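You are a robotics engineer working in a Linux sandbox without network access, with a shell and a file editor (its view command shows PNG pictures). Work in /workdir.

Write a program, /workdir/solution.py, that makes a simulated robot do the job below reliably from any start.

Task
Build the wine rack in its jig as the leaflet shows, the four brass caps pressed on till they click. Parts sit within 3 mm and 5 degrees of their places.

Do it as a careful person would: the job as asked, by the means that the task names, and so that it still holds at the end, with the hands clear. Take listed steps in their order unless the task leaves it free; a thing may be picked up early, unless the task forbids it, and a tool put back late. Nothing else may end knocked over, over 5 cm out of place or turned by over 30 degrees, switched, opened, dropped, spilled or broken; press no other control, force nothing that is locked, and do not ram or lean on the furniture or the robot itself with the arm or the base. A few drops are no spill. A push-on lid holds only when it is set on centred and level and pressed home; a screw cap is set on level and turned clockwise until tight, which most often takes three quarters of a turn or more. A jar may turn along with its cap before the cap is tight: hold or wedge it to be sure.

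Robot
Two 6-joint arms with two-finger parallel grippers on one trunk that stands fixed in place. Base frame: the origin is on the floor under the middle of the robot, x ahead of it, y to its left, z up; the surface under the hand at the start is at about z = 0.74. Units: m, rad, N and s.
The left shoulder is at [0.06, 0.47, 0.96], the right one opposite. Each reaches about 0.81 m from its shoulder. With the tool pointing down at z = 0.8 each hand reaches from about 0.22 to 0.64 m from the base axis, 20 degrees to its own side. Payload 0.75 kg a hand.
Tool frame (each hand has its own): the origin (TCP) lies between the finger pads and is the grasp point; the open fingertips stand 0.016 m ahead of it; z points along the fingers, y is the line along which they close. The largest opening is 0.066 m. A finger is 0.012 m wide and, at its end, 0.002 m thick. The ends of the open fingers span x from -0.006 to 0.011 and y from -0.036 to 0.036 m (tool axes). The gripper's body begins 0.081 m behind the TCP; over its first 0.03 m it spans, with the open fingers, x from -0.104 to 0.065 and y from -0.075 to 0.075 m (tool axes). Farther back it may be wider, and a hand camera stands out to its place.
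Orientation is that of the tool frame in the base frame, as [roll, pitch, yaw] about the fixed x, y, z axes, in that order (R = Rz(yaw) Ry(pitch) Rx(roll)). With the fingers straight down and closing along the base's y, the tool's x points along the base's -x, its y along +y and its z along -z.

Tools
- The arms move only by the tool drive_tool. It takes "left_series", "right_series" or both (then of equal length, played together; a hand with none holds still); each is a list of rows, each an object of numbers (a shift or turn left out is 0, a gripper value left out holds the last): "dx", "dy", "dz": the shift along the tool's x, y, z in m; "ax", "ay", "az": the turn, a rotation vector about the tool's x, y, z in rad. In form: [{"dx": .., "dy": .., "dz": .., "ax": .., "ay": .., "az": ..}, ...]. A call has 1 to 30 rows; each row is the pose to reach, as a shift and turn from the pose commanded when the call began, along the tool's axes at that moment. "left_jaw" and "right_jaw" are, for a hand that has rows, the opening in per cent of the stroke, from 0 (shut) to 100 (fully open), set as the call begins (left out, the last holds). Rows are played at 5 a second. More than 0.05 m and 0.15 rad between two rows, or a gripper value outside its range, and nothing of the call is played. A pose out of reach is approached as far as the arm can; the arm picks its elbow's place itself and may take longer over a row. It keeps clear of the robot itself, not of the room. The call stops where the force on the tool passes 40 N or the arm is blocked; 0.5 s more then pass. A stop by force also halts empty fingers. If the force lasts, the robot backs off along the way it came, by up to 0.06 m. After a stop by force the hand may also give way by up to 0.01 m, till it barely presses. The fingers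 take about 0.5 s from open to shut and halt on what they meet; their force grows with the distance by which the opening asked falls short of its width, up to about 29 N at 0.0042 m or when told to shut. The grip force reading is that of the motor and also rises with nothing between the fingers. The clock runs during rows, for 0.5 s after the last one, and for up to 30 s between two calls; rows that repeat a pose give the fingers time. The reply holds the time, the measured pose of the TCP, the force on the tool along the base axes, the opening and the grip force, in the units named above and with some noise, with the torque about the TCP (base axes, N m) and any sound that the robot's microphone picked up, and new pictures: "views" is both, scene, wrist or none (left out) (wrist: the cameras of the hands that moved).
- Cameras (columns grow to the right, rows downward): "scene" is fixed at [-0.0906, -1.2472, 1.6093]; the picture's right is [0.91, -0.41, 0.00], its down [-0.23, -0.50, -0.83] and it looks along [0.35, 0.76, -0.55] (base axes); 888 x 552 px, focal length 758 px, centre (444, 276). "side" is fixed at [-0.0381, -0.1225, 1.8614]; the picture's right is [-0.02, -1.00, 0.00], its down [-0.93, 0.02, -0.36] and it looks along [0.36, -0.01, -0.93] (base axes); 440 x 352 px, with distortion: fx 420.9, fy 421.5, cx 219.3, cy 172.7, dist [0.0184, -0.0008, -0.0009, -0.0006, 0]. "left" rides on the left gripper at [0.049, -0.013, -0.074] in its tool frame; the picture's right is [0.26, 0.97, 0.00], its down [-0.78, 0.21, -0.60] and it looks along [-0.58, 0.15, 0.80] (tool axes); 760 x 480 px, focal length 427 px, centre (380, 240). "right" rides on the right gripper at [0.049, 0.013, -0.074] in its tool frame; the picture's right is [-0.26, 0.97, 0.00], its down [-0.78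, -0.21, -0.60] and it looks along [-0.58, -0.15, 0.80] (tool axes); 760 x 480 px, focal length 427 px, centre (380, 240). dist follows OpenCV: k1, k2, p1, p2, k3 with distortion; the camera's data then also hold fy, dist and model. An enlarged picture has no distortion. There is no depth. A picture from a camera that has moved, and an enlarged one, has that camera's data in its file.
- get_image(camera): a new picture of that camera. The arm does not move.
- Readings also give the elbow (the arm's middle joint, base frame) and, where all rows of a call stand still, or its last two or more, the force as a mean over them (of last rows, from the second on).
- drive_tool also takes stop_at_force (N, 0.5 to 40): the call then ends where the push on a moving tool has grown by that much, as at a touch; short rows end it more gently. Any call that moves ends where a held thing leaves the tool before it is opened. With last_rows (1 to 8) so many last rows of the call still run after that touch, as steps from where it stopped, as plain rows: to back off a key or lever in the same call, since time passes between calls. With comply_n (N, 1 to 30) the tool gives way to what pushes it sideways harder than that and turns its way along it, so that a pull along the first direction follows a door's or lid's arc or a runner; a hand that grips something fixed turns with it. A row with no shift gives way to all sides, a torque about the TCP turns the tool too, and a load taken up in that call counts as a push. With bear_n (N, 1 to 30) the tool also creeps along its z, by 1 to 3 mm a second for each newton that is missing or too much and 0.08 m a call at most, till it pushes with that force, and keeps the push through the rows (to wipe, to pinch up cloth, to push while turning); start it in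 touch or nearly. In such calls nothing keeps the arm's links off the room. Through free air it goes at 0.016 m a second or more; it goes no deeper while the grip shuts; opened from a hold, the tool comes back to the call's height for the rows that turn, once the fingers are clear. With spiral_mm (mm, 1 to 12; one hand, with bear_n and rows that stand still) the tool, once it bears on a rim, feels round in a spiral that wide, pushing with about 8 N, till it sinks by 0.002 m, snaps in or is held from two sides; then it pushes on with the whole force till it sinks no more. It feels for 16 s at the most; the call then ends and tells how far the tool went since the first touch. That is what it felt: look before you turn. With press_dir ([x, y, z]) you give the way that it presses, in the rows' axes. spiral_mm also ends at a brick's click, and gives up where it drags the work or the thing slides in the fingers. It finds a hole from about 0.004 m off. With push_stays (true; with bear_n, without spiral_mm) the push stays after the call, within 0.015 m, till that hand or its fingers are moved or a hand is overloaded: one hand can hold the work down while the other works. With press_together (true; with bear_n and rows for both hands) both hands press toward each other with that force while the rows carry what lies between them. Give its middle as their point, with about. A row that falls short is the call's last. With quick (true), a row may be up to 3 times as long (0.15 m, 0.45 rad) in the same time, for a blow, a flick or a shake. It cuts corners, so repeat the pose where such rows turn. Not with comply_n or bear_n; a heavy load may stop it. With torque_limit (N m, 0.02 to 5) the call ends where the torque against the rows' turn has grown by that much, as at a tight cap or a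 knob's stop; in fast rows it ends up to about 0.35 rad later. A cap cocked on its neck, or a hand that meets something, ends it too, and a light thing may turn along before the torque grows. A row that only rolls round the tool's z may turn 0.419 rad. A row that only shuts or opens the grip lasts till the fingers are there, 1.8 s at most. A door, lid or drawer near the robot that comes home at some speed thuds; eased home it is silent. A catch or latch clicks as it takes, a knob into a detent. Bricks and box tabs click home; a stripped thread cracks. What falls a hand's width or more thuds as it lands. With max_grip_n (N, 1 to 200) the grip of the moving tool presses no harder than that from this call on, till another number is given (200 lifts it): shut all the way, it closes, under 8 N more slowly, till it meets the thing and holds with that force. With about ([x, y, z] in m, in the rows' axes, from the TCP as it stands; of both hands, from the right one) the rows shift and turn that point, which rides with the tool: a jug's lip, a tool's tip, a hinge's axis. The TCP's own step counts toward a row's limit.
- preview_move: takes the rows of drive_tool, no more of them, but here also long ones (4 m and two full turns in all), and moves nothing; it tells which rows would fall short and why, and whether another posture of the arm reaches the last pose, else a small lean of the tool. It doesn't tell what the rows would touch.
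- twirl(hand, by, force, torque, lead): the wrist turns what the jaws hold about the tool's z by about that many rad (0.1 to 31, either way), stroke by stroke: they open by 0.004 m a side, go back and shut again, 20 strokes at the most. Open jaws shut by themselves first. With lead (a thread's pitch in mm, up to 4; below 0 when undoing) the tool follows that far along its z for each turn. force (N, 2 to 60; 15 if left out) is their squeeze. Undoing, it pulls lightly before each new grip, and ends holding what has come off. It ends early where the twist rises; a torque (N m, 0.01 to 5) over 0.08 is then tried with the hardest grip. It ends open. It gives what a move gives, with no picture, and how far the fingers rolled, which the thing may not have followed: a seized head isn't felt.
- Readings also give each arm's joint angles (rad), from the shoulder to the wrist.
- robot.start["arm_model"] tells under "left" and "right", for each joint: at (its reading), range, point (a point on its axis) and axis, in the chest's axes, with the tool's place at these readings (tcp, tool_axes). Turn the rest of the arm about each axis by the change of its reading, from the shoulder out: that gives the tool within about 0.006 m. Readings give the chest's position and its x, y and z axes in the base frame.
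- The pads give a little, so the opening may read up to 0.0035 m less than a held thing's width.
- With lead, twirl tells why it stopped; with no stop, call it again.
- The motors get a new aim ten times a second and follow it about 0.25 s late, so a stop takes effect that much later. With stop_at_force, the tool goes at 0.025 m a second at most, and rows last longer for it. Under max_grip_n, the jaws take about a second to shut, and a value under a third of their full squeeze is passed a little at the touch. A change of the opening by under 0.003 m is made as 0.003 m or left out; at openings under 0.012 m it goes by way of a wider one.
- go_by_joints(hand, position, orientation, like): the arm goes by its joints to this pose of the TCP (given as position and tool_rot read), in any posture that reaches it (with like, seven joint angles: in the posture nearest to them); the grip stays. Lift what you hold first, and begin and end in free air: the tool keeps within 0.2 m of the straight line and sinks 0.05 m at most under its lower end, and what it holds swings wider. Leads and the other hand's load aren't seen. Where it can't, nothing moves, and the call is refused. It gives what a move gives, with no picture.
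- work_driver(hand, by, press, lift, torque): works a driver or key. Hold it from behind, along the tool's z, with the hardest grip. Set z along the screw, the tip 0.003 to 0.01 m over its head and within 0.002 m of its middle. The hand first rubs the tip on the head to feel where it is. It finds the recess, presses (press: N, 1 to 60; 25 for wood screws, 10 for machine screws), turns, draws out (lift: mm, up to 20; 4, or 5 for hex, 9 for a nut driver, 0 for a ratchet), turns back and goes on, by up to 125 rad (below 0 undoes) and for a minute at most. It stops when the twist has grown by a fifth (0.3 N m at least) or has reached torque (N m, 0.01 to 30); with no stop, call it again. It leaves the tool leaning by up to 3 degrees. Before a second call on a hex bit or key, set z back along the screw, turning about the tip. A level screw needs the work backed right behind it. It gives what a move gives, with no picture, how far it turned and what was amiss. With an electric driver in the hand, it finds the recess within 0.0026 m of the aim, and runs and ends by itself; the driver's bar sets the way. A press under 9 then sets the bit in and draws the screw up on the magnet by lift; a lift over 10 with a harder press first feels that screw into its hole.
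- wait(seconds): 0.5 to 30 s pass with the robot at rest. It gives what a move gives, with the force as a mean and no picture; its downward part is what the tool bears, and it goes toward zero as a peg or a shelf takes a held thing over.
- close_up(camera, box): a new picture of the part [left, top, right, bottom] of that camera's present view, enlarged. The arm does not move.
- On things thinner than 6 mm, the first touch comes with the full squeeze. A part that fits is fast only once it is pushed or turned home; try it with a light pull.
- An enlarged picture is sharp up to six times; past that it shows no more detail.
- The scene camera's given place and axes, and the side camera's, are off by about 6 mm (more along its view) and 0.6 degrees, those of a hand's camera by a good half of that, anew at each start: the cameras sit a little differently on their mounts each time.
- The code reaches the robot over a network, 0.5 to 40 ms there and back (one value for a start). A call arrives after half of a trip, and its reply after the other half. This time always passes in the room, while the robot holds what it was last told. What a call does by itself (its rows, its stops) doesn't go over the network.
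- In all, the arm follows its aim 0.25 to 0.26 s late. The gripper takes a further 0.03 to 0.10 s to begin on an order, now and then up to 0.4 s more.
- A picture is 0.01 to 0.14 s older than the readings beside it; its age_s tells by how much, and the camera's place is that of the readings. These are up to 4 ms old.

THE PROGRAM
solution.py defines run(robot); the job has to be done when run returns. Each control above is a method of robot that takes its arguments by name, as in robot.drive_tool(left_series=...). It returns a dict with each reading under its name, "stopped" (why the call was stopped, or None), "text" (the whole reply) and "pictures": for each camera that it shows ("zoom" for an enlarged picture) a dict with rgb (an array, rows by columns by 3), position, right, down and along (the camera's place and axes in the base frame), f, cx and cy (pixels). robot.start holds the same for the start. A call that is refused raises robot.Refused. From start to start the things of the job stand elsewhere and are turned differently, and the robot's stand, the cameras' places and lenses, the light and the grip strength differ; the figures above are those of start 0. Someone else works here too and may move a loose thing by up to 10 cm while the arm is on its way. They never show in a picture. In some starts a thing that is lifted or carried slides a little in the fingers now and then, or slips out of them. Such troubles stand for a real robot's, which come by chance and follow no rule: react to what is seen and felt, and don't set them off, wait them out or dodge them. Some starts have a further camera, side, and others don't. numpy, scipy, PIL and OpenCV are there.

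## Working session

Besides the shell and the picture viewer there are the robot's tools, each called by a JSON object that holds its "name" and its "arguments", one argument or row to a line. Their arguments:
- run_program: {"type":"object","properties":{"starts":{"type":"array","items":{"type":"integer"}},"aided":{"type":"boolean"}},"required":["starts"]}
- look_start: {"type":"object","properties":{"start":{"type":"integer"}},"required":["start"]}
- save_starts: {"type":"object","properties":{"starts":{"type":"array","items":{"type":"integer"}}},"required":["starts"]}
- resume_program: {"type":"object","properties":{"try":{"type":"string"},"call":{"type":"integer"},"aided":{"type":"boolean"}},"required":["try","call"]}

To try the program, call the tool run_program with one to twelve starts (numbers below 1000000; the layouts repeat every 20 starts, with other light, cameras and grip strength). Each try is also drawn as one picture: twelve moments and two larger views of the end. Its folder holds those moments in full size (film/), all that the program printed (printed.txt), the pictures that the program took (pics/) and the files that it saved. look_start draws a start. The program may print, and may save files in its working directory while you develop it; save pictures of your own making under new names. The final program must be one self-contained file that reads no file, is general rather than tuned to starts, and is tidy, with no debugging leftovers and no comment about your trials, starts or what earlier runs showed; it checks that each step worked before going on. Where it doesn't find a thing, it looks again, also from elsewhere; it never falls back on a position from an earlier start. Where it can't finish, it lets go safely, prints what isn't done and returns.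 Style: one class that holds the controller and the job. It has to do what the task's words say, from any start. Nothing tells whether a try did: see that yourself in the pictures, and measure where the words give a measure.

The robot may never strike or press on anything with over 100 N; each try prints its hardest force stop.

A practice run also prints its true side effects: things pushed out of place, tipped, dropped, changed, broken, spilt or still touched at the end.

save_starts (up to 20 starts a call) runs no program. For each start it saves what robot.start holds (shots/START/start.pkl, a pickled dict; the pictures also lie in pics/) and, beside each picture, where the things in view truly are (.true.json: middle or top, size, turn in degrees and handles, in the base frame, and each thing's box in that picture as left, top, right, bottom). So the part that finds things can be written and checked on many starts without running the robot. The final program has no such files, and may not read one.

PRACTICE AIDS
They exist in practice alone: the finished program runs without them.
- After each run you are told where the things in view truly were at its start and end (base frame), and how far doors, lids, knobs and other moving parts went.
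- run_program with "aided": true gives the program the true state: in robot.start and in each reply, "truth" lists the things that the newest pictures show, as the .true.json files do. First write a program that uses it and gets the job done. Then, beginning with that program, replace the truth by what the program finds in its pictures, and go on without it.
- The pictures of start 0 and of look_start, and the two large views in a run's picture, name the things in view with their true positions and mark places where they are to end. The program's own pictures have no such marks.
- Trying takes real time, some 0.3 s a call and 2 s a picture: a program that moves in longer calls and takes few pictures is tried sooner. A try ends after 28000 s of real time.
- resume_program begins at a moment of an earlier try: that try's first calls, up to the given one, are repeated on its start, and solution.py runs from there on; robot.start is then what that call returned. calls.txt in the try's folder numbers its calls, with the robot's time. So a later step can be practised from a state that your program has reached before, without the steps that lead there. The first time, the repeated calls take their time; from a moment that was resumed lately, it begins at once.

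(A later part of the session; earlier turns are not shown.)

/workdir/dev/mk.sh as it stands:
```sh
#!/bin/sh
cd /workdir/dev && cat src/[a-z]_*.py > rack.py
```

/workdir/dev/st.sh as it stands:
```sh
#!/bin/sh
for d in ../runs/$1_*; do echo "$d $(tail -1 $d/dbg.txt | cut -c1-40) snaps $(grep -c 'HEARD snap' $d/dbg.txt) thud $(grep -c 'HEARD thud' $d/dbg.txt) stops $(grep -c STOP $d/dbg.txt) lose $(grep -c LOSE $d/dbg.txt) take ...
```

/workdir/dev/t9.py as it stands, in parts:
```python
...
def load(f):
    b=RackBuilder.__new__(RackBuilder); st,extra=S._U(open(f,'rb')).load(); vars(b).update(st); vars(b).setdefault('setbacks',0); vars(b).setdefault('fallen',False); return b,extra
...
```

```bash
cd /workdir/dev; cp rack.py final_candidate2.py; ./st.sh 037; for s in 114 116; do echo == $s; grep -n -B7 -A7 "STOP" ../runs/037_start$s/dbg.txt | cut -c1-210; done
```

```text
../runs/037_start107 764 1359 END built 20 cpu 388 snaps 4 thud 0 stops 0 lose 0 takeF 0 enterF 0 aside 0
../runs/037_start108 785 1460 END built 20 cpu 387 snaps 4 thud 0 stops 0 lose 1 takeF 1 enterF 1 aside 0
../runs/037_start109 829 1460 END built 20 cpu 399 snaps 4 thud 0 stops 0 lose 0 takeF 0 enterF 3 aside 0
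../runs/037_start110 772 1416 END built 20 cpu 377 snaps 4 thud 0 stops 0 lose 0 takeF 0 enterF 0 aside 0
../runs/037_start111 825 1490 END built 20 cpu 383 snaps 4 thud 0 stops 0 lose 0 takeF 0 enterF 2 aside 0
../runs/037_start112 827 1495 END built 20 cpu 425 snaps 4 thud 0 stops 1 lose 1 takeF 1 enterF 3 aside 0
../runs/037_start113 789 1484 END built 20 cpu 383 snaps 4 thud 0 stops 0 lose 0 takeF 0 enterF 0 aside 0
../runs/037_start114 792 1457 END built 20 cpu 414 snaps 4 thud 0 stops 3 lose 2 takeF 1 enterF 2 aside 0
../runs/037_start115 803 1481 END built 20 cpu 391 snaps 4 thud 0 stops 0 lose 0 takeF 0 enterF 3 aside 0
../runs/037_start116 926 1723 END built 20 cpu 480 snaps 4 thud 0 stops 4 lose 3 takeF 0 enterF 2 aside 0
../runs/037_start98 755 1402 END built 20 cpu 374 snaps 4 thud 0 stops 0 lose 0 takeF 0 enterF 0 aside 0
../runs/037_start99 766 1403 END built 20 cpu 375 snaps 4 thud 0 stops 0 lose 0 takeF 0 enterF 0 aside 0
== 114
44-94 171   settle True 1 [[0.7,0.8,-1.2],[0.9,0.8,-0.6]]
45-96 171   obs True r 0.3mm 0.09d l 0.1mm 0.03d part [0.1,-0.0,-0.2] [-0.1, -0.0, 0.0]  [sup 0.57 part 278,426/561 fill 0.63] 0.8s
46-96 171   dip [[0.4,0.8,-7.4],[0.8,0.8,-6.7]]
47-97 174   dip [[-0.2,-3.3,1.7],[-0.7,-3.3,0.3]]
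48-98 175   dip [[0.5,1.0,3.9],[0.9,1.0,3.2]]
49-100 175   obs True r 0.6mm 0.20d l 0.1mm 0.02d part [-0.6,0.0,0.5] [-0.1, -0.3, 0.0]  [sup 0.57 part 280,442/540 fill 0.59] 1.7s
50-100 175  enter True [[0.4,0.7,4.1],[1.1,0.7,2.4]]
51:101 178    STOP stopped in row 3 (right hand): the force on the tool passed its limit at 40 N (the reading
52-103 178   obs True r 0.1mm 0.07d l 0.1mm 0.01d part [0.1,-0.0,-0.2] [-0.1, -0.6, 0.0]  [sup 0.58 part 279,450/541 fill 0.62] 2.2s
53-103 178  lower True [[0.2,0.7,-0.3],[0.9,0.7,-2.5]]
54-108 185   obs True r 0.4mm 0.17d l 0.1mm 0.02d part [-0.5,0.9,-1.3] [-1.2, 0.5, -0.2]  [sup 0.62 part 307,447/521 fill 0.83] 2.2s
55-108 185  release True [-0.5,-0.2,0.1]
56-108 185 PLAN 1 rail right cost 0.0 tilt 12 roll 0 at [20.0,0.0,-0.1] from [-147.4,-255.8,0.7] to [-104.0,0.0,9.0] 8.0s
57-112 205   obs True r 0.8mm 0.12d part [-1.0,-0.1,-0.0] [-0.0, 0.1, 0.1]  [sup 0.66 part 129,183/194 fill 0.86] 0.4s
58-113 208   settle True 1 [[0.5,-0.7,-0.3],[0.5,-0.7,-0.3]]
--
71-135 244  lower True [[0.6,0.2,-0.9],[0.7,0.2,-1.0]]
72-139 249   obs True r 0.3mm 0.07d l 0.1mm 0.04d part [-0.2,-0.1,-0.9] [0.4, -0.0, 0.0]  [sup 0.61 part 333,509/565 fill 0.77] 2.0s
73-139 249  release True [-0.7,0.0,0.1]
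74-139 249 PLAN 2 cross left cost 0.0 tilt 6 roll 0 at [-20.0,0.0,-0.5] from [-40.0,318.7,1.0] to [0.0,104.0,9.0] 9.8s
75-143 269   obs True l 0.7mm 0.22d part [-0.0,-1.1,0.2] [0.0, -0.0, -0.1]  [sup 0.69 part 134,173/191 fill 0.93] 0.4s
76-144 273   settle True 1 [[-1.1,0.5,-0.3],[-1.1,0.5,-0.3]]
77-145 274   settle True 1 [[-0.2,0.2,-0.1],[-0.2,0.2,-0.1]]
78:147 278    STOP stopped in row 6 (left hand): the held thing left the tool; the commanded pose is now the 
79-147 278  take False width 0.0
80-147 278  LOSE cross [-37.8,318.8,36.4]
81-154 290   obs True l 0.6mm 0.10d  0.4s
82-157 295   obs True l 0.2mm 0.04d  0.4s
83-160 300   obs True l 0.4mm 0.07d  0.3s
84-160 300 survey [] []
85-160 300 PLAN 2 cross left cost 0.0 tilt 6 roll 0 at [-20.0,0.0,-0.5] from [13.3,290.8,1.0] to [0.0,104.0,9.0] 8.6s
--
229-420 800  release True [-0.3,0.5,0.6]
230-420 800 PLAN 10 rail left cost 0.8 tilt 36 roll 0 at [60.0,0.0,1.0] from [-85.8,321.7,0.6] to [104.0,0.0,132.0] 2.0s
231-423 808   obs True l 0.2mm 0.03d part [1.3,-0.3,0.1] [0.0, -0.0, 0.0]  [sup 0.71 part 117,150/180 fill 0.97] 0.2s
232-424 810   settle True 1 [[-0.7,-0.1,-0.4],[-0.7,-0.1,-0.4]]
233-425 812   settle True 1 [[0.5,0.2,0.5],[0.5,0.2,0.5]]
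234-428 815   obs True l 0.2mm 0.03d part [-0.1,0.1,-0.2] [0.4, 0.3, -0.1]  [sup 0.61 part 161,244/276 fill 0.77] 0.3s
235-428 815  take True width 18.9
236:432 824    STOP stopped in row 5 (left hand): the held thing left the tool; the commanded pose is now the 
237-432 824   travel failed left [ 0.65 -0.8   1.58 -0.16 -0.25  1.07]
238-432 824  LOSE rail [-72.7,320.0,147.0]
239-437 832   obs True l 0.2mm 0.05d  0.4s
240-440 836   obs True l 0.0mm 0.01d  0.3s
241-443 842   obs True l 0.1mm 0.06d  0.3s
242-443 842 survey [] []
243-443 842 PLAN 10 rail left cost 1.1 tilt -42 roll 0 at [-48.0,0.0,1.1] from [-137.2,313.4,0.8] to [104.0,0.0,132.0] 2.3s
== 116
36-87 183  take True width 18.9
37-94 202  watcher True [40.8,211.1,189.1] 0.6s
38-96 202   obs True r 0.4mm 0.10d l 6.7mm 0.46d part [-0.4,0.0,0.7] [0.6, -1.6, 0.0]  [sup 0.60 part 333,493/548 fill 0.81] 1.6s
39-98 207   settle False 2 [[1.3,1.7,6.4],[1.3,1.7,6.3]]
40-100 207   obs True r 0.5mm 0.03d l 0.2mm 0.06d part [0.1,0.0,-0.2] [-0.0, 0.1, -0.1]  [sup 0.55 part 261,434/518 fill 0.82] 0.9s
41-100 207   dip [[1.4,1.3,-0.0],[1.0,1.3,0.2]]
42-101 210   dip [[-1.7,-0.4,-0.9],[-2.0,-0.4,-0.8]]
43:102 211    STOP stopped in row 3 (right hand): the force on the tool passed its limit at 40 N (the reading
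44-102 211   dip [[0.5,0.8,2.5],[0.6,0.8,3.1]]
45-104 211   obs True r 0.3mm 0.06d l 0.3mm 0.03d part [0.0,0.0,-0.0] [-0.0, 0.0, -0.1]  [sup 0.56 part 257,429/504 fill 0.81] 1.8s
46-104 211  enter True [[0.4,0.7,2.6],[0.5,0.7,3.3]]
47-108 215   obs True r 0.1mm 0.03d l 0.1mm 0.03d part [0.1,0.0,-0.1] [0.0, 0.1, -0.1]  [sup 0.56 part 254,424/503 fill 0.82] 1.9s
48-108 215  lower True [[0.6,-0.3,-2.0],[-0.1,-0.3,-1.8]]
49-112 221   obs True r 0.4mm 0.07d l 0.0mm 0.02d part [0.1,0.1,-2.1] [0.0, -0.2, 0.1]  [sup 0.58 part 272,412/473 fill 0.88] 1.7s
50-112 221  release True [-0.2,0.2,-0.2]
--
112-220 428  release True [-0.6,-0.2,0.1]
113-220 428 PLAN 4 middle left cost 0.1 tilt 24 roll 0 at [20.0,0.0,0.6] from [79.2,272.5,0.5] to [0.0,0.0,9.0] 3.5s
114-224 442   obs True l 0.6mm 0.08d part [-0.1,0.3,-0.1] [0.2, -0.0, 0.2]  [sup 0.71 part 165,213/238 fill 0.95] 0.3s
115-225 445   settle True 1 [[-0.1,0.4,0.2],[-0.1,0.4,0.2]]
116-226 447   settle True 1 [[-0.5,0.3,0.6],[-0.5,0.3,0.6]]
117-229 450   obs True l 0.5mm 0.02d part [-0.0,0.0,-0.1] [-0.4, -0.3, 0.1]  [sup 0.67 part 119,183/195 fill 0.94] 0.3s
118-229 450  take True width 18.9
119:233 460    STOP stopped in row 5 (left hand): the held thing left the tool; the commanded pose is now the 
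120-233 460   travel failed left [ 0.84 -0.34  0.32 -0.88  0.14 -3.56]
121-233 460  LOSE middle [81.5,272.5,143.7]
122-237 466   obs True l 0.2mm 0.05d  0.6s
123-240 470   obs True l 0.2mm 0.05d  0.4s
124-243 475   obs True l 0.2mm 0.07d  0.3s
125-243 475 survey [] []
126-243 475 PLAN 4 middle left cost 5.0 tilt -81 roll -57 at [-74.0,-13.3,0.0] from [91.4,284.5,1.9] to [80.0,308.0,4.5] 8.1s
--
163-338 702  watcher True [-5.2,294.3,169.4] 0.4s
164-340 702   obs True r 0.4mm 0.10d l 0.6mm 0.13d part [-0.4,0.0,1.5] [0.0, -3.0, -0.2]  [sup 0.57 part 260,411/442 fill 0.69] 0.8s
165-341 705   settle True 1 [[-0.6,-1.0,2.3],[-0.6,-0.6,1.8]]
166-342 706   settle True 1 [[0.4,0.7,0.8],[0.5,1.3,0.4]]
167-344 706   obs True r 0.2mm 0.09d l 0.3mm 0.08d part [-0.1,-0.0,0.1] [-0.1, -0.1, -0.1]  [sup 0.51 part 274,448/476 fill 0.56] 0.7s
168-344 706   dip [[0.2,1.2,-5.2],[0.2,1.5,-5.6]]
169-345 709   dip [[-1.0,-1.2,1.3],[-1.0,-2.5,-0.1]]
170:346 710    STOP stopped in row 3 (right hand): the force on the tool passed its limit at 40 N (the reading
171-346 710   dip [[1.0,1.0,3.0],[1.0,0.7,2.1]]
172-348 710   obs True r 0.3mm 0.07d l 0.3mm 0.04d part [-0.1,-0.0,0.2] [-0.1, 0.6, 0.1]  [sup 0.51 part 255,424/457 fill 0.53] 1.2s
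173-348 710  enter False [[0.5,0.6,4.2],[0.5,0.7,1.1]]
174-352 714   obs True r 0.3mm 0.08d l 0.1mm 0.05d part [0.1,0.1,-0.3] [-0.1, 0.0, -0.0]  [sup 0.53 part 281,448/486 fill 0.56] 0.7s
175-353 716   settle True 1 [[0.2,0.0,0.7],[0.2,-0.3,0.4]]
176-355 716   obs True r 0.2mm 0.04d l 0.2mm 0.10d part [0.0,-0.0,0.1] [-0.0, -0.6, -0.0]  [sup 0.52 part 268,444/479 fill 0.52] 0.6s
177-355 716   dip [[0.1,-0.5,-6.1],[0.1,-0.1,-4.1]]
--
313-609 1152  release True [0.7,-0.9,0.1]
314-609 1152 PLAN 12 cross left cost 0.0 tilt 6 roll 0 at [20.0,0.0,-0.5] from [-20.2,316.2,0.4] to [0.0,104.0,132.0] 1.6s
315-612 1161   obs True l 0.1mm 0.01d part [-0.5,-0.2,0.3] [0.1, -0.1, 0.1]  [sup 0.70 part 148,184/219 fill 0.95] 0.2s
316-613 1164   settle True 1 [[0.6,-0.5,0.5],[0.6,-0.5,0.5]]
317-617 1168   settle True 4 [[-1.5,0.1,-0.4],[-1.5,0.1,-0.4]]
318-620 1172   obs True l 0.3mm 0.02d part [0.5,0.1,0.2] [0.4, 0.1, 0.3]  [sup 0.65 part 133,188/211 fill 0.90] 0.2s
319-620 1172  take True width 18.9
320:621 1175    STOP stopped in row 6 (left hand): the held thing left the tool; the commanded pose is now the 
321-621 1175   travel failed left [ 0.53 -0.34  0.56 -0.19 -0.18 -4.04]
322-621 1175  LOSE cross [-18.1,312.8,180.0]
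323-627 1184   obs True l 0.1mm 0.05d  0.3s
324-630 1188   obs True l 0.1mm 0.03d  0.1s
325-633 1193   obs True l 0.2mm 0.07d  0.1s
326-633 1193 survey [] []
327-633 1193 PLAN 12 cross left cost 0.0 tilt 6 roll 0 at [20.0,0.0,-0.5] from [-10.7,335.9,1.0] to [0.0,104.0,132.0] 2.7s
```

```bash
cd /workdir/dev; python3 - <<'EOF'
import pickle,numpy as np
for s,ns in (('114',range(94,104)),('116',list(range(98,106))+list(range(341,347)))):
    A=pickle.load(open('../runs/037_start%s/all.pkl'%s,'rb'))
    for n,name,w,k,r,c in A:
        if n in ns and name!='get_image' and name!='close_up':
            print(s,n,name,r['right_contact_force'],np.round(r['right_position'],4),np.round(r['right_joint angles'],2).tolist(),(r.get('stopped') or '')[:330])
EOF
```

```text
114 94 drive_tool [-9.6, -6.3, 0.5] [ 0.575  -0.0399  0.791 ] [0.52, 1.17, 0.0, 0.71, 0.8, 0.96, -1.34] 
114 97 drive_tool [1.3, 0.5, -0.6] [ 0.576  -0.036   0.7824] [0.52, 1.19, 0.0, 0.69, 0.81, 0.95, -1.34] 
114 98 drive_tool [0.1, -0.4, -1.8] [ 0.5752 -0.0402  0.7799] [0.52, 1.18, 0.0, 0.71, 0.82, 0.94, -1.36] 
114 101 drive_tool [-10.6, -5.1, 2.0] [ 0.5754 -0.0399  0.7784] [0.52, 1.2, 0.0, 0.69, 0.8, 0.96, -1.34] stopped in row 3 (right hand): the force on the tool passed its limit at 40 N (the readings are from after the stop); the commanded pose is now the measured one
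116 98 drive_tool [4.3, 2.9, -3.7] [ 0.5701 -0.0701  0.7812] [0.5, 1.13, 0.0, 0.77, 0.68, 1.01, 1.79] 
116 101 drive_tool [-22.3, -10.4, 2.8] [ 0.5729 -0.0684  0.7821] [0.5, 1.14, 0.0, 0.74, 0.68, 1.01, 1.8] 
116 102 drive_tool [-15.2, -6.6, -0.5] [ 0.5705 -0.0696  0.7783] [0.5, 1.13, 0.0, 0.78, 0.69, 1.0, 1.78] stopped in row 3 (right hand): the force on the tool passed its limit at 40 N (the readings are from after the stop); the commanded pose is now the measured one
116 105 go_by_joints [14.5, 7.6, -2.4] [ 0.5709 -0.0694  0.7791] [0.5, 1.13, 0.0, 0.77, 0.68, 1.0, 1.78] 
116 341 drive_tool [-3.3, -8.5, -1.7] [0.4373 0.013  0.7899] [1.06, 0.98, 0.0, 1.0, -0.59, 0.98, -1.76] 
116 342 drive_tool [-6.1, -15.2, -1.5] [0.4362 0.0112 0.7824] [1.06, 0.98, 0.0, 1.01, -0.6, 0.96, -1.74] 
116 345 drive_tool [9.8, 20.8, 0.1] [0.4374 0.014  0.7763] [1.06, 1.0, 0.0, 1.0, -0.61, 0.95, -1.74] 
116 346 drive_tool [-5.8, -10.9, -1.4] [0.4354 0.0114 0.7745] [1.06, 0.99, 0.0, 1.03, -0.61, 0.94, -1.73] stopped in row 3 (right hand): the force on the tool passed its limit at 40 N (the readings are from after the stop); the commanded pose is now the measured one
```

```bash
cd /workdir/dev; ./mk.sh; cp rack.py ../solution.py; cmp rack.py final_candidate2.py; md5sum ../solution.py; grep -n -i -E "open\(|pickle|imwrite|print\(|start [0-9]|trial[^s]|debug|todo" ../solution.py
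```

```text
ef35527ea1793a1254b675d294c2083d  ../solution.py
1899:            print('Stopped:', error)
1904:        print(f'Not done. Still to be fitted: {missing}.' if missing else 'The rack is built; all caps have clicked.')
```

{"name": "run_program", "arguments": {
  "starts": [117,118,119,121,122,123,124,125,126,140,130,133]
}}

```text
start 117: the program ran to its end; ended at 1339 s after 765 calls; force stops 0; side effects: none; picture: runs/038_start117/film.png
truly, at the start (base frame, m): oak rail middle [0.273, 0.322, 0.749], turned -99.0 degrees; oak rail middle [0.324, -0.266, 0.749], turned 95.0 degrees; oak cross bar middle [0.448, -0.304, 0.749], turned -89.0 degrees; oak cross bar middle [0.388, 0.29, 0.749], turned -84.0 degrees; dark cross bar middle [0.51, 0.286, 0.749], turned -90.0 degrees; dark key bar middle [0.54, -0.278, 0.749], turned -88.0 degrees; oak rail middle [0.334, 0.316, 0.749], turned -89.0 degrees; oak rail middle [0.265, -0.286, 0.749], turned 93.0 degrees; oak cross bar middle [0.39, -0.309, 0.749], turned -84.0 degrees; oak cross bar middle [0.467, 0.338, 0.749], turned 88.0 degrees; dark cross bar middle [0.498, -0.306, 0.749], turned -89.0 degrees; dark key bar middle [0.611, 0.352, 0.749], turned 104.0 degrees; oak post middle [0.598, 0.19, 0.819], turned 90.0 degrees; oak post middle [0.598, 0.14, 0.819], turned 90.0 degrees; oak post middle [0.598, 0.09, 0.819], turned 90.0 degrees; oak post middle [0.598, 0.04, 0.819], turned 90.0 degrees
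truly, at the end (base frame, m): oak rail middle [0.519, 0.014, 0.881], turned 90.0 degrees; oak rail middle [0.519, 0.015, 0.758], turned -90.0 degrees; oak cross bar middle [0.415, -0.089, 0.758], turned -180.0 degrees; oak cross bar middle [0.415, 0.118, 0.881], turned 180.0 degrees; dark cross bar middle [0.414, 0.015, 0.758], turned 0.0 degrees; dark key bar middle [0.415, 0.015, 0.758], turned -90.0 degrees; oak rail middle [0.311, 0.015, 0.881], turned 90.0 degrees; oak rail middle [0.311, 0.015, 0.758], turned -90.0 degrees; oak cross bar middle [0.415, -0.089, 0.881], turned 180.0 degrees; oak cross bar middle [0.415, 0.119, 0.758], turned 0.0 degrees; dark cross bar middle [0.415, 0.015, 0.881], turned 180.0 degrees; dark key bar middle [0.415, 0.014, 0.881], turned 90.0 degrees; oak post middle [0.311, 0.118, 0.824], turned -45.0 degrees; oak post middle [0.311, -0.089, 0.824], turned 60.0 degrees; oak post middle [0.519, 0.119, 0.824], turned 0.0 degrees; oak post middle [0.519, -0.089, 0.824], turned 75.0 degrees
The rack is built; all caps have clicked.

start 118: the program ran to its end; ended at 1365 s after 773 calls; force stops 0; side effects: none; picture: runs/038_start118/film.png
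truly, at the start (base frame, m): oak rail middle [0.325, 0.25, 0.749], turned 95.0 degrees; oak rail middle [0.384, -0.418, 0.749], turned -82.0 degrees; oak cross bar middle [0.485, -0.409, 0.749], turned -94.0 degrees; oak cross bar middle [0.436, 0.239, 0.749], turned -84.0 degrees; dark cross bar middle [0.556, 0.211, 0.749], turned -90.0 degrees; dark key bar middle [0.592, -0.385, 0.749], turned -88.0 degrees; oak rail middle [0.381, 0.248, 0.749], turned -91.0 degrees; oak rail middle [0.316, -0.43, 0.749], turned -91.0 degrees; oak cross bar middle [0.438, -0.384, 0.749], turned -90.0 degrees; oak cross bar middle [0.499, 0.195, 0.749], turned -93.0 degrees; dark cross bar middle [0.539, -0.393, 0.749], turned -90.0 degrees; dark key bar middle [0.6, 0.213, 0.749], turned -91.0 degrees; oak post middle [0.648, 0.09, 0.819], turned 90.0 degrees; oak post middle [0.648, 0.04, 0.819], turned 90.0 degrees; oak post middle [0.648, -0.01, 0.819], turned 90.0 degrees; oak post middle [0.648, -0.06, 0.819], turned 90.0 degrees
truly, at the end (base frame, m): oak rail middle [0.362, -0.086, 0.881], turned -90.0 degrees; oak rail middle [0.569, -0.085, 0.758], turned 90.0 degrees; oak cross bar middle [0.466, -0.189, 0.758], turned -180.0 degrees; oak cross bar middle [0.465, 0.019, 0.881], turned -180.0 degrees; dark cross bar middle [0.466, -0.085, 0.881], turned 0.0 degrees; dark key bar middle [0.465, -0.085, 0.758], turned -90.0 degrees; oak rail middle [0.361, -0.085, 0.758], turned 90.0 degrees; oak rail middle [0.569, -0.085, 0.881], turned 90.0 degrees; oak cross bar middle [0.466, -0.189, 0.881], turned -180.0 degrees; oak cross bar middle [0.465, 0.019, 0.758], turned 0.0 degrees; dark cross bar middle [0.465, -0.085, 0.758], turned 0.0 degrees; dark key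 bar middle [0.466, -0.085, 0.881], turned -90.0 degrees; oak post middle [0.361, 0.018, 0.824], turned -16.0 degrees; oak post middle [0.569, 0.019, 0.824], turned 90.0 degrees; oak post middle [0.361, -0.189, 0.824], turned 30.0 degrees; oak post middle [0.57, -0.189, 0.824], turned 47.0 degrees
The rack is built; all caps have clicked.

start 119: the program ran to its end; ended at 1401 s after 778 calls; force stops 0; side effects: none; picture: runs/038_start119/film.png
truly, at the start (base frame, m): oak rail middle [0.318, 0.228, 0.749], turned -92.0 degrees; oak rail middle [0.384, -0.409, 0.749], turned -86.0 degrees; oak cross bar middle [0.485, -0.418, 0.749], turned -90.0 degrees; oak cross bar middle [0.425, 0.212, 0.749], turned -88.0 degrees; dark cross bar middle [0.555, 0.224, 0.749], turned -87.0 degrees; dark key bar middle [0.588, -0.386, 0.749], turned -91.0 degrees; oak rail middle [0.374, 0.19, 0.749], turned 92.0 degrees; oak rail middle [0.32, -0.279, 0.749], turned -81.0 degrees; oak cross bar middle [0.438, -0.401, 0.749], turned -89.0 degrees; oak cross bar middle [0.493, 0.186, 0.749], turned -93.0 degrees; dark cross bar middle [0.537, -0.375, 0.749], turned -92.0 degrees; dark key bar middle [0.627, 0.244, 0.749], turned -99.0 degrees; oak post middle [0.648, 0.09, 0.819], turned 90.0 degrees; oak post middle [0.648, 0.04, 0.819], turned 90.0 degrees; oak post middle [0.648, -0.01, 0.819], turned 90.0 degrees; oak post middle [0.648, -0.06, 0.819], turned 90.0 degrees
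truly, at the end (base frame, m): oak rail middle [0.361, -0.086, 0.881], turned 90.0 degrees; oak rail middle [0.569, -0.086, 0.881], turned -90.0 degrees; oak cross bar middle [0.464, -0.19, 0.881], turned -180.0 degrees; oak cross bar middle [0.466, 0.018, 0.881], turned -180.0 degrees; dark cross bar middle [0.465, -0.086, 0.881], turned 0.0 degrees; dark key bar middle [0.465, -0.085, 0.758], turned -90.0 degrees; oak rail middle [0.361, -0.085, 0.758], turned -90.0 degrees; oak rail middle [0.569, -0.085, 0.758], turned 90.0 degrees; oak cross bar middle [0.464, -0.19, 0.758], turned 180.0 degrees; oak cross bar middle [0.466, 0.019, 0.758], turned 0.0 degrees; dark cross bar middle [0.465, -0.086, 0.758], turned 0.0 degrees; dark key bar middle [0.465, -0.086, 0.881], turned -90.0 degrees; oak post middle [0.361, 0.018, 0.824], turned -30.0 degrees; oak post middle [0.57, 0.018, 0.824], turned 30.0 degrees; oak post middle [0.361, -0.19, 0.824], turned -165.0 degrees; oak post middle [0.568, -0.189, 0.824], turned 165.0 degrees
The rack is built; all caps have clicked.

start 121: the program ran to its end; ended at 1390 s after 797 calls; force stops 0; side effects: none; picture: runs/038_start121/film.png
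truly, at the start (base frame, m): oak rail middle [0.315, 0.161, 0.749], turned -94.0 degrees; oak rail middle [0.397, -0.435, 0.749], turned -88.0 degrees; oak cross bar middle [0.484, -0.424, 0.749], turned -88.0 degrees; oak cross bar middle [0.432, 0.197, 0.749], turned -92.0 degrees; dark cross bar middle [0.548, 0.226, 0.749], turned -83.0 degrees; dark key bar middle [0.649, -0.436, 0.749], turned -79.0 degrees; oak rail middle [0.376, 0.181, 0.749], turned -83.0 degrees; oak rail middle [0.315, -0.416, 0.749], turned -96.0 degrees; oak cross bar middle [0.438, -0.384, 0.749], turned -90.0 degrees; oak cross bar middle [0.488, 0.202, 0.749], turned -88.0 degrees; dark cross bar middle [0.554, -0.359, 0.749], turned -102.0 degrees; dark key bar middle [0.6, 0.213, 0.749], turned -91.0 degrees; oak post middle [0.648, 0.09, 0.819], turned 90.0 degrees; oak post middle [0.648, 0.04, 0.819], turned 90.0 degrees; oak post middle [0.648, -0.01, 0.819], turned 90.0 degrees; oak post middle [0.648, -0.06, 0.819], turned 90.0 degrees
truly, at the end (base frame, m): oak rail middle [0.361, -0.084, 0.881], turned 90.0 degrees; oak rail middle [0.569, -0.085, 0.881], turned 90.0 degrees; oak cross bar middle [0.466, -0.189, 0.758], turned 180.0 degrees; oak cross bar middle [0.465, 0.019, 0.758], turned 0.0 degrees; dark cross bar middle [0.465, -0.085, 0.881], turned 180.0 degrees; dark key bar middle [0.465, -0.085, 0.758], turned 90.0 degrees; oak rail middle [0.361, -0.085, 0.758], turned 90.0 degrees; oak rail middle [0.569, -0.085, 0.758], turned 90.0 degrees; oak cross bar middle [0.466, -0.189, 0.881], turned 180.0 degrees; oak cross bar middle [0.465, 0.019, 0.881], turned 0.0 degrees; dark cross bar middle [0.465, -0.085, 0.758], turned 0.0 degrees; dark key bar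 middle [0.465, -0.085, 0.881], turned -90.0 degrees; oak post middle [0.569, 0.019, 0.824], turned 75.0 degrees; oak post middle [0.361, 0.019, 0.824], turned -15.0 degrees; oak post middle [0.362, -0.189, 0.824], turned 31.0 degrees; oak post middle [0.57, -0.189, 0.824], turned 165.0 degrees
The rack is built; all caps have clicked.

start 122: the program ran to its end; ended at 1298 s after 757 calls; force stops 0; side effects: none; picture: runs/038_start122/film.png
truly, at the start (base frame, m): oak rail middle [0.254, 0.346, 0.749], turned -92.0 degrees; oak rail middle [0.343, -0.333, 0.749], turned -87.0 degrees; oak cross bar middle [0.451, -0.259, 0.749], turned -89.0 degrees; oak cross bar middle [0.395, 0.339, 0.749], turned -87.0 degrees; dark cross bar middle [0.496, 0.304, 0.749], turned -91.0 degrees; dark key bar middle [0.536, -0.267, 0.749], turned -92.0 degrees; oak rail middle [0.321, 0.286, 0.749], turned -87.0 degrees; oak rail middle [0.272, -0.294, 0.749], turned -92.0 degrees; oak cross bar middle [0.408, -0.285, 0.749], turned -91.0 degrees; oak cross bar middle [0.449, 0.318, 0.749], turned -89.0 degrees; dark cross bar middle [0.496, -0.285, 0.749], turned -90.0 degrees; dark key bar middle [0.551, 0.313, 0.749], turned -94.0 degrees; oak post middle [0.598, 0.19, 0.819], turned 90.0 degrees; oak post middle [0.598, 0.14, 0.819], turned 90.0 degrees; oak post middle [0.598, 0.09, 0.819], turned 90.0 degrees; oak post middle [0.598, 0.04, 0.819], turned 90.0 degrees
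truly, at the end (base frame, m): oak rail middle [0.52, 0.015, 0.881], turned -90.0 degrees; oak rail middle [0.312, 0.014, 0.881], turned 90.0 degrees; oak cross bar middle [0.416, -0.089, 0.758], turned -180.0 degrees; oak cross bar middle [0.416, 0.119, 0.881], turned -180.0 degrees; dark cross bar middle [0.415, 0.015, 0.758], turned 0.0 degrees; dark key bar middle [0.416, 0.015, 0.758], turned -90.0 degrees; oak rail middle [0.312, 0.015, 0.758], turned 90.0 degrees; oak rail middle [0.519, 0.015, 0.758], turned 90.0 degrees; oak cross bar middle [0.416, -0.089, 0.881], turned 0.0 degrees; oak cross bar middle [0.416, 0.119, 0.758], turned -180.0 degrees; dark cross bar middle [0.416, 0.015, 0.881], turned -180.0 degrees; dark key bar middle [0.416, 0.015, 0.881], turned -90.0 degrees; oak post middle [0.312, 0.119, 0.824], turned -45.0 degrees; oak post middle [0.312, -0.089, 0.824], turned -14.0 degrees; oak post middle [0.52, 0.119, 0.824], turned 0.0 degrees; oak post middle [0.52, -0.089, 0.824], turned 76.0 degrees
The rack is built; all caps have clicked.

start 123: the program ran to its end; ended at 1416 s after 810 calls; force stops 0; side effects: none; picture: runs/038_start123/film.png
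truly, at the start (base frame, m): oak rail middle [0.332, 0.234, 0.749], turned -83.0 degrees; oak rail middle [0.378, -0.421, 0.749], turned -91.0 degrees; oak cross bar middle [0.482, -0.357, 0.749], turned -87.0 degrees; oak cross bar middle [0.448, 0.225, 0.749], turned -88.0 degrees; dark cross bar middle [0.544, 0.228, 0.749], turned -90.0 degrees; dark key bar middle [0.589, -0.411, 0.749], turned -90.0 degrees; oak rail middle [0.39, 0.217, 0.749], turned -87.0 degrees; oak rail middle [0.314, -0.398, 0.749], turned -94.0 degrees; oak cross bar middle [0.43, -0.36, 0.749], turned -86.0 degrees; oak cross bar middle [0.49, 0.199, 0.749], turned -89.0 degrees; dark cross bar middle [0.536, -0.403, 0.749], turned -89.0 degrees; dark key bar middle [0.639, 0.243, 0.749], turned -103.0 degrees; oak post middle [0.648, 0.09, 0.819], turned 90.0 degrees; oak post middle [0.648, 0.04, 0.819], turned 90.0 degrees; oak post middle [0.648, -0.01, 0.819], turned 90.0 degrees; oak post middle [0.648, -0.06, 0.819], turned 90.0 degrees
truly, at the end (base frame, m): oak rail middle [0.361, -0.086, 0.881], turned 90.0 degrees; oak rail middle [0.569, -0.085, 0.881], turned -90.0 degrees; oak cross bar middle [0.465, -0.19, 0.881], turned 0.0 degrees; oak cross bar middle [0.465, 0.018, 0.881], turned 0.0 degrees; dark cross bar middle [0.465, -0.086, 0.881], turned 0.0 degrees; dark key bar middle [0.465, -0.085, 0.758], turned -90.0 degrees; oak rail middle [0.361, -0.085, 0.758], turned 90.0 degrees; oak rail middle [0.569, -0.085, 0.758], turned 90.0 degrees; oak cross bar middle [0.464, -0.189, 0.758], turned -180.0 degrees; oak cross bar middle [0.465, 0.019, 0.758], turned 0.0 degrees; dark cross bar middle [0.465, -0.085, 0.758], turned 0.0 degrees; dark key bar middle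 [0.465, -0.086, 0.881], turned -90.0 degrees; oak post middle [0.361, 0.018, 0.824], turned -31.0 degrees; oak post middle [0.569, 0.019, 0.824], turned 75.0 degrees; oak post middle [0.361, -0.19, 0.824], turned 31.0 degrees; oak post middle [0.569, -0.189, 0.824], turned 165.0 degrees
The rack is built; all caps have clicked.

start 124: the program ran to its end; ended at 1440 s after 792 calls; force stops 0; side effects: none; picture: runs/038_start124/film.png
truly, at the start (base frame, m): oak rail middle [0.333, 0.237, 0.749], turned -96.0 degrees; oak rail middle [0.346, -0.399, 0.749], turned -89.0 degrees; oak cross bar middle [0.498, -0.364, 0.749], turned -89.0 degrees; oak cross bar middle [0.436, 0.206, 0.749], turned -95.0 degrees; dark cross bar middle [0.543, 0.242, 0.749], turned -89.0 degrees; dark key bar middle [0.596, -0.406, 0.749], turned -88.0 degrees; oak rail middle [0.385, 0.239, 0.749], turned -90.0 degrees; oak rail middle [0.292, -0.433, 0.749], turned 86.0 degrees; oak cross bar middle [0.418, -0.365, 0.749], turned -78.0 degrees; oak cross bar middle [0.495, 0.207, 0.749], turned -90.0 degrees; dark cross bar middle [0.545, -0.395, 0.749], turned -91.0 degrees; dark key bar middle [0.599, 0.224, 0.749], turned -93.0 degrees; oak post middle [0.648, 0.09, 0.819], turned 90.0 degrees; oak post middle [0.648, 0.04, 0.819], turned 90.0 degrees; oak post middle [0.648, -0.01, 0.819], turned 90.0 degrees; oak post middle [0.648, -0.06, 0.819], turned 90.0 degrees
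truly, at the end (base frame, m): oak rail middle [0.36, -0.085, 0.881], turned 90.0 degrees; oak rail middle [0.569, -0.085, 0.758], turned 90.0 degrees; oak cross bar middle [0.464, -0.188, 0.881], turned 180.0 degrees; oak cross bar middle [0.464, 0.019, 0.881], turned 0.0 degrees; dark cross bar middle [0.464, -0.085, 0.881], turned 0.0 degrees; dark key bar middle [0.465, -0.085, 0.758], turned -90.0 degrees; oak rail middle [0.361, -0.085, 0.758], turned 90.0 degrees; oak rail middle [0.568, -0.084, 0.881], turned -90.0 degrees; oak cross bar middle [0.464, -0.189, 0.758], turned -180.0 degrees; oak cross bar middle [0.464, 0.019, 0.758], turned 0.0 degrees; dark cross bar middle [0.465, -0.085, 0.758], turned 0.0 degrees; dark key bar middle [0.464, -0.084, 0.881], turned -90.0 degrees; oak post middle [0.36, 0.019, 0.824], turned -30.0 degrees; oak post middle [0.568, 0.02, 0.824], turned 29.0 degrees; oak post middle [0.36, -0.189, 0.824], turned 30.0 degrees; oak post middle [0.568, -0.189, 0.824], turned 45.0 degrees
The rack is built; all caps have clicked.

start 125: the program ran to its end; ended at 1405 s after 782 calls; force stops 0; side effects: none; picture: runs/038_start125/film.png
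truly, at the start (base frame, m): oak rail middle [0.252, 0.118, 0.749], turned -88.0 degrees; oak rail middle [0.346, -0.53, 0.749], turned -86.0 degrees; oak cross bar middle [0.44, -0.436, 0.749], turned -84.0 degrees; oak cross bar middle [0.381, 0.148, 0.749], turned -87.0 degrees; dark cross bar middle [0.496, 0.171, 0.749], turned -89.0 degrees; dark key bar middle [0.551, -0.462, 0.749], turned -91.0 degrees; oak rail middle [0.311, 0.136, 0.749], turned -85.0 degrees; oak rail middle [0.265, -0.351, 0.749], turned 93.0 degrees; oak cross bar middle [0.388, -0.434, 0.749], turned -90.0 degrees; oak cross bar middle [0.44, 0.162, 0.749], turned -85.0 degrees; dark cross bar middle [0.504, -0.46, 0.749], turned -88.0 degrees; dark key bar middle [0.537, 0.149, 0.749], turned -90.0 degrees; oak post middle [0.598, 0.04, 0.819], turned 90.0 degrees; oak post middle [0.598, -0.01, 0.819], turned 90.0 degrees; oak post middle [0.598, -0.06, 0.819], turned 90.0 degrees; oak post middle [0.598, -0.11, 0.819], turned 90.0 degrees
truly, at the end (base frame, m): oak rail middle [0.312, -0.136, 0.881], turned -90.0 degrees; oak rail middle [0.519, -0.136, 0.881], turned -90.0 degrees; oak cross bar middle [0.416, -0.239, 0.758], turned -180.0 degrees; oak cross bar middle [0.415, -0.032, 0.881], turned 0.0 degrees; dark cross bar middle [0.416, -0.136, 0.881], turned 180.0 degrees; dark key bar middle [0.415, -0.135, 0.758], turned 90.0 degrees; oak rail middle [0.311, -0.135, 0.758], turned 90.0 degrees; oak rail middle [0.519, -0.135, 0.758], turned -90.0 degrees; oak cross bar middle [0.416, -0.24, 0.881], turned 180.0 degrees; oak cross bar middle [0.415, -0.032, 0.758], turned 0.0 degrees; dark cross bar middle [0.415, -0.135, 0.758], turned 180.0 degrees; dark key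 bar middle [0.416, -0.136, 0.881], turned -90.0 degrees; oak post middle [0.311, -0.032, 0.824], turned 15.0 degrees; oak post middle [0.312, -0.24, 0.824], turned 15.0 degrees; oak post middle [0.52, -0.032, 0.824], turned 90.0 degrees; oak post middle [0.52, -0.24, 0.824], turned -30.0 degrees
The rack is built; all caps have clicked.

start 126: the program ran to its end; ended at 1460 s after 836 calls; force stops 0; side effects: none; picture: runs/038_start126/film.png
truly, at the start (base frame, m): oak rail middle [0.273, 0.195, 0.749], turned -85.0 degrees; oak rail middle [0.338, -0.454, 0.749], turned -88.0 degrees; oak cross bar middle [0.435, -0.423, 0.749], turned -96.0 degrees; oak cross bar middle [0.391, 0.188, 0.749], turned -94.0 degrees; dark cross bar middle [0.502, 0.187, 0.749], turned -88.0 degrees; dark key bar middle [0.567, -0.454, 0.749], turned -90.0 degrees; oak rail middle [0.329, 0.147, 0.749], turned -89.0 degrees; oak rail middle [0.259, -0.446, 0.749], turned -89.0 degrees; oak cross bar middle [0.388, -0.434, 0.749], turned -90.0 degrees; oak cross bar middle [0.458, 0.158, 0.749], turned -89.0 degrees; dark cross bar middle [0.521, -0.454, 0.749], turned -89.0 degrees; dark key bar middle [0.548, 0.138, 0.749], turned -91.0 degrees; oak post middle [0.598, 0.04, 0.819], turned 90.0 degrees; oak post middle [0.598, -0.01, 0.819], turned 90.0 degrees; oak post middle [0.598, -0.06, 0.819], turned 90.0 degrees; oak post middle [0.598, -0.11, 0.819], turned 90.0 degrees
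truly, at the end (base frame, m): oak rail middle [0.312, -0.135, 0.881], turned 90.0 degrees; oak rail middle [0.519, -0.135, 0.758], turned 90.0 degrees; oak cross bar middle [0.416, -0.239, 0.758], turned 180.0 degrees; oak cross bar middle [0.416, -0.031, 0.881], turned 0.0 degrees; dark cross bar middle [0.416, -0.135, 0.881], turned -180.0 degrees; dark key bar middle [0.416, -0.135, 0.758], turned 90.0 degrees; oak rail middle [0.311, -0.135, 0.758], turned 90.0 degrees; oak rail middle [0.52, -0.134, 0.881], turned 90.0 degrees; oak cross bar middle [0.416, -0.239, 0.881], turned -180.0 degrees; oak cross bar middle [0.416, -0.031, 0.758], turned 0.0 degrees; dark cross bar middle [0.416, -0.135, 0.758], turned 180.0 degrees; dark key bar middle [0.416, -0.135, 0.881], turned -90.0 degrees; oak post middle [0.311, -0.031, 0.824], turned 15.0 degrees; oak post middle [0.312, -0.239, 0.824], turned 14.0 degrees; oak post middle [0.52, -0.031, 0.824], turned 91.0 degrees; oak post middle [0.52, -0.239, 0.824], turned -30.0 degrees
The rack is built; all caps have clicked.

start 140: the program ran to its end; ended at 1457 s after 834 calls; force stops 0; side effects: none; picture: runs/038_start140/film.png
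truly, at the start (base frame, m): oak rail middle [0.27, 0.169, 0.749], turned -92.0 degrees; oak rail middle [0.338, -0.46, 0.749], turned -91.0 degrees; oak cross bar middle [0.435, -0.45, 0.749], turned -92.0 degrees; oak cross bar middle [0.394, 0.183, 0.749], turned -93.0 degrees; dark cross bar middle [0.487, 0.136, 0.749], turned -91.0 degrees; dark key bar middle [0.6, -0.488, 0.749], turned 95.0 degrees; oak rail middle [0.33, 0.168, 0.749], turned -99.0 degrees; oak rail middle [0.273, -0.402, 0.749], turned -86.0 degrees; oak cross bar middle [0.388, -0.428, 0.749], turned -90.0 degrees; oak cross bar middle [0.442, 0.164, 0.749], turned -91.0 degrees; dark cross bar middle [0.494, -0.43, 0.749], turned -84.0 degrees; dark key bar middle [0.536, 0.136, 0.749], turned -92.0 degrees; oak post middle [0.598, 0.04, 0.819], turned 90.0 degrees; oak post middle [0.598, -0.01, 0.819], turned 90.0 degrees; oak post middle [0.598, -0.06, 0.819], turned 90.0 degrees; oak post middle [0.598, -0.11, 0.819], turned 90.0 degrees
truly, at the end (base frame, m): oak rail middle [0.312, -0.135, 0.881], turned 90.0 degrees; oak rail middle [0.52, -0.135, 0.881], turned 90.0 degrees; oak cross bar middle [0.416, -0.239, 0.758], turned 180.0 degrees; oak cross bar middle [0.416, -0.031, 0.758], turned 180.0 degrees; dark cross bar middle [0.416, -0.135, 0.881], turned 180.0 degrees; dark key bar middle [0.416, -0.135, 0.758], turned -90.0 degrees; oak rail middle [0.311, -0.135, 0.758], turned 90.0 degrees; oak rail middle [0.519, -0.135, 0.758], turned 90.0 degrees; oak cross bar middle [0.416, -0.239, 0.881], turned 180.0 degrees; oak cross bar middle [0.416, -0.031, 0.881], turned 0.0 degrees; dark cross bar middle [0.415, -0.135, 0.758], turned 0.0 degrees; dark key bar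 middle [0.416, -0.135, 0.881], turned -90.0 degrees; oak post middle [0.312, -0.031, 0.824], turned 13.0 degrees; oak post middle [0.52, -0.239, 0.824], turned 16.0 degrees; oak post middle [0.312, -0.239, 0.824], turned 30.0 degrees; oak post middle [0.52, -0.031, 0.824], turned 104.0 degrees
The rack is built; all caps have clicked.

start 130: the program ran to its end; ended at 1339 s after 799 calls; force stops 0; side effects: none; picture: runs/038_start130/film.png
truly, at the start (base frame, m): oak rail middle [0.315, 0.303, 0.749], turned -94.0 degrees; oak rail middle [0.392, -0.278, 0.749], turned -89.0 degrees; oak cross bar middle [0.495, -0.326, 0.749], turned -97.0 degrees; oak cross bar middle [0.442, 0.311, 0.749], turned -92.0 degrees; dark cross bar middle [0.543, 0.328, 0.749], turned -84.0 degrees; dark key bar middle [0.603, -0.303, 0.749], turned -90.0 degrees; oak rail middle [0.377, 0.321, 0.749], turned -95.0 degrees; oak rail middle [0.314, -0.288, 0.749], turned 73.0 degrees; oak cross bar middle [0.438, -0.308, 0.749], turned -92.0 degrees; oak cross bar middle [0.492, 0.314, 0.749], turned -91.0 degrees; dark cross bar middle [0.551, -0.318, 0.749], turned -87.0 degrees; dark key bar middle [0.644, 0.342, 0.749], turned -109.0 degrees; oak post middle [0.648, 0.19, 0.819], turned 90.0 degrees; oak post middle [0.648, 0.14, 0.819], turned 90.0 degrees; oak post middle [0.648, 0.09, 0.819], turned 90.0 degrees; oak post middle [0.648, 0.04, 0.819], turned 90.0 degrees
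truly, at the end (base frame, m): oak rail middle [0.361, 0.015, 0.758], turned 90.0 degrees; oak rail middle [0.569, 0.015, 0.758], turned 90.0 degrees; oak cross bar middle [0.464, -0.089, 0.758], turned 0.0 degrees; oak cross bar middle [0.465, 0.119, 0.758], turned 0.0 degrees; dark cross bar middle [0.465, 0.015, 0.758], turned 0.0 degrees; dark key bar middle [0.465, 0.014, 0.881], turned -90.0 degrees; oak rail middle [0.569, 0.015, 0.881], turned -90.0 degrees; oak rail middle [0.361, 0.014, 0.881], turned -90.0 degrees; oak cross bar middle [0.465, -0.089, 0.881], turned 0.0 degrees; oak cross bar middle [0.465, 0.119, 0.881], turned 0.0 degrees; dark cross bar middle [0.465, 0.015, 0.881], turned -180.0 degrees; dark key bar middle [0.465, 0.015, 0.758], turned 90.0 degrees; oak post middle [0.361, -0.09, 0.824], turned 46.0 degrees; oak post middle [0.361, 0.118, 0.824], turned -45.0 degrees; oak post middle [0.569, 0.12, 0.824], turned 29.0 degrees; oak post middle [0.569, -0.089, 0.824], turned 75.0 degrees
The rack is built; all caps have clicked.

start 133: the program ran to its end; ended at 1465 s after 838 calls; force stops 0; side effects: none; picture: runs/038_start133/film.png
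truly, at the start (base frame, m): oak rail middle [0.325, 0.256, 0.749], turned -100.0 degrees; oak rail middle [0.346, -0.373, 0.749], turned -100.0 degrees; oak cross bar middle [0.482, -0.375, 0.749], turned -91.0 degrees; oak cross bar middle [0.447, 0.204, 0.749], turned -92.0 degrees; dark cross bar middle [0.535, 0.218, 0.749], turned -92.0 degrees; dark key bar middle [0.597, -0.403, 0.749], turned -96.0 degrees; oak rail middle [0.396, 0.23, 0.749], turned -91.0 degrees; oak rail middle [0.287, -0.327, 0.749], turned -90.0 degrees; oak cross bar middle [0.425, -0.388, 0.749], turned -95.0 degrees; oak cross bar middle [0.492, 0.214, 0.749], turned -91.0 degrees; dark cross bar middle [0.54, -0.422, 0.749], turned -93.0 degrees; dark key bar middle [0.585, 0.192, 0.749], turned -90.0 degrees; oak post middle [0.648, 0.09, 0.819], turned 90.0 degrees; oak post middle [0.648, 0.04, 0.819], turned 90.0 degrees; oak post middle [0.648, -0.01, 0.819], turned 90.0 degrees; oak post middle [0.648, -0.06, 0.819], turned 90.0 degrees
truly, at the end (base frame, m): oak rail middle [0.361, -0.086, 0.881], turned 90.0 degrees; oak rail middle [0.569, -0.086, 0.881], turned -90.0 degrees; oak cross bar middle [0.466, -0.19, 0.881], turned -180.0 degrees; oak cross bar middle [0.465, 0.019, 0.758], turned 0.0 degrees; dark cross bar middle [0.465, -0.086, 0.881], turned 0.0 degrees; dark key bar middle [0.465, -0.085, 0.758], turned 90.0 degrees; oak rail middle [0.361, -0.085, 0.758], turned 90.0 degrees; oak rail middle [0.569, -0.085, 0.758], turned 90.0 degrees; oak cross bar middle [0.465, -0.189, 0.758], turned 180.0 degrees; oak cross bar middle [0.465, 0.018, 0.881], turned 0.0 degrees; dark cross bar middle [0.465, -0.085, 0.758], turned 0.0 degrees; dark key bar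 middle [0.465, -0.086, 0.881], turned -90.0 degrees; oak post middle [0.361, 0.018, 0.824], turned -30.0 degrees; oak post middle [0.569, 0.018, 0.824], turned 30.0 degrees; oak post middle [0.361, -0.19, 0.824], turned 30.0 degrees; oak post middle [0.569, -0.189, 0.824], turned 166.0 degrees
The rack is built; all caps have clicked.
```

```bash
cd /workdir/runs; ls 038_start117 038_start117/film; head -3 038_start117/calls.txt | cut -c1-200; grep -h -i -E "stop|snap|click|thud|left the" 038_start*/calls.txt | cut -c1-160 | head -12; for d in 038_*; do echo "$d snap $(grep -c -i snap $d/calls.txt) thud $(grep -c -i thud $d/calls.txt) left $(grep -c 'left the tool' $d/calls.txt)"; done
```

```text
038_start117:
calls.txt
film
film.png
pics
printed.txt
solution.py

038_start117/film:
00_0s.png
01_42s.png
02_67s.png
03_157s.png
04_226s.png
05_333s.png
06_415s.png
07_591s.png
08_820s.png
09_1072s.png
10_1190s.png
11_1339s.png
1 0.9 s go_by_joints
2 3.2 s drive_tool
3 4.0 s go_by_joints
038_start117 snap 0 thud 0 left 0
038_start118 snap 0 thud 0 left 0
038_start119 snap 0 thud 0 left 0
038_start121 snap 0 thud 0 left 0
038_start122 snap 0 thud 0 left 0
038_start123 snap 0 thud 0 left 0
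038_start124 snap 0 thud 0 left 0
038_start125 snap 0 thud 0 left 0
038_start126 snap 0 thud 0 left 0
038_start130 snap 0 thud 0 left 0
038_start133 snap 0 thud 0 left 0
038_start140 snap 0 thud 0 left 0
```

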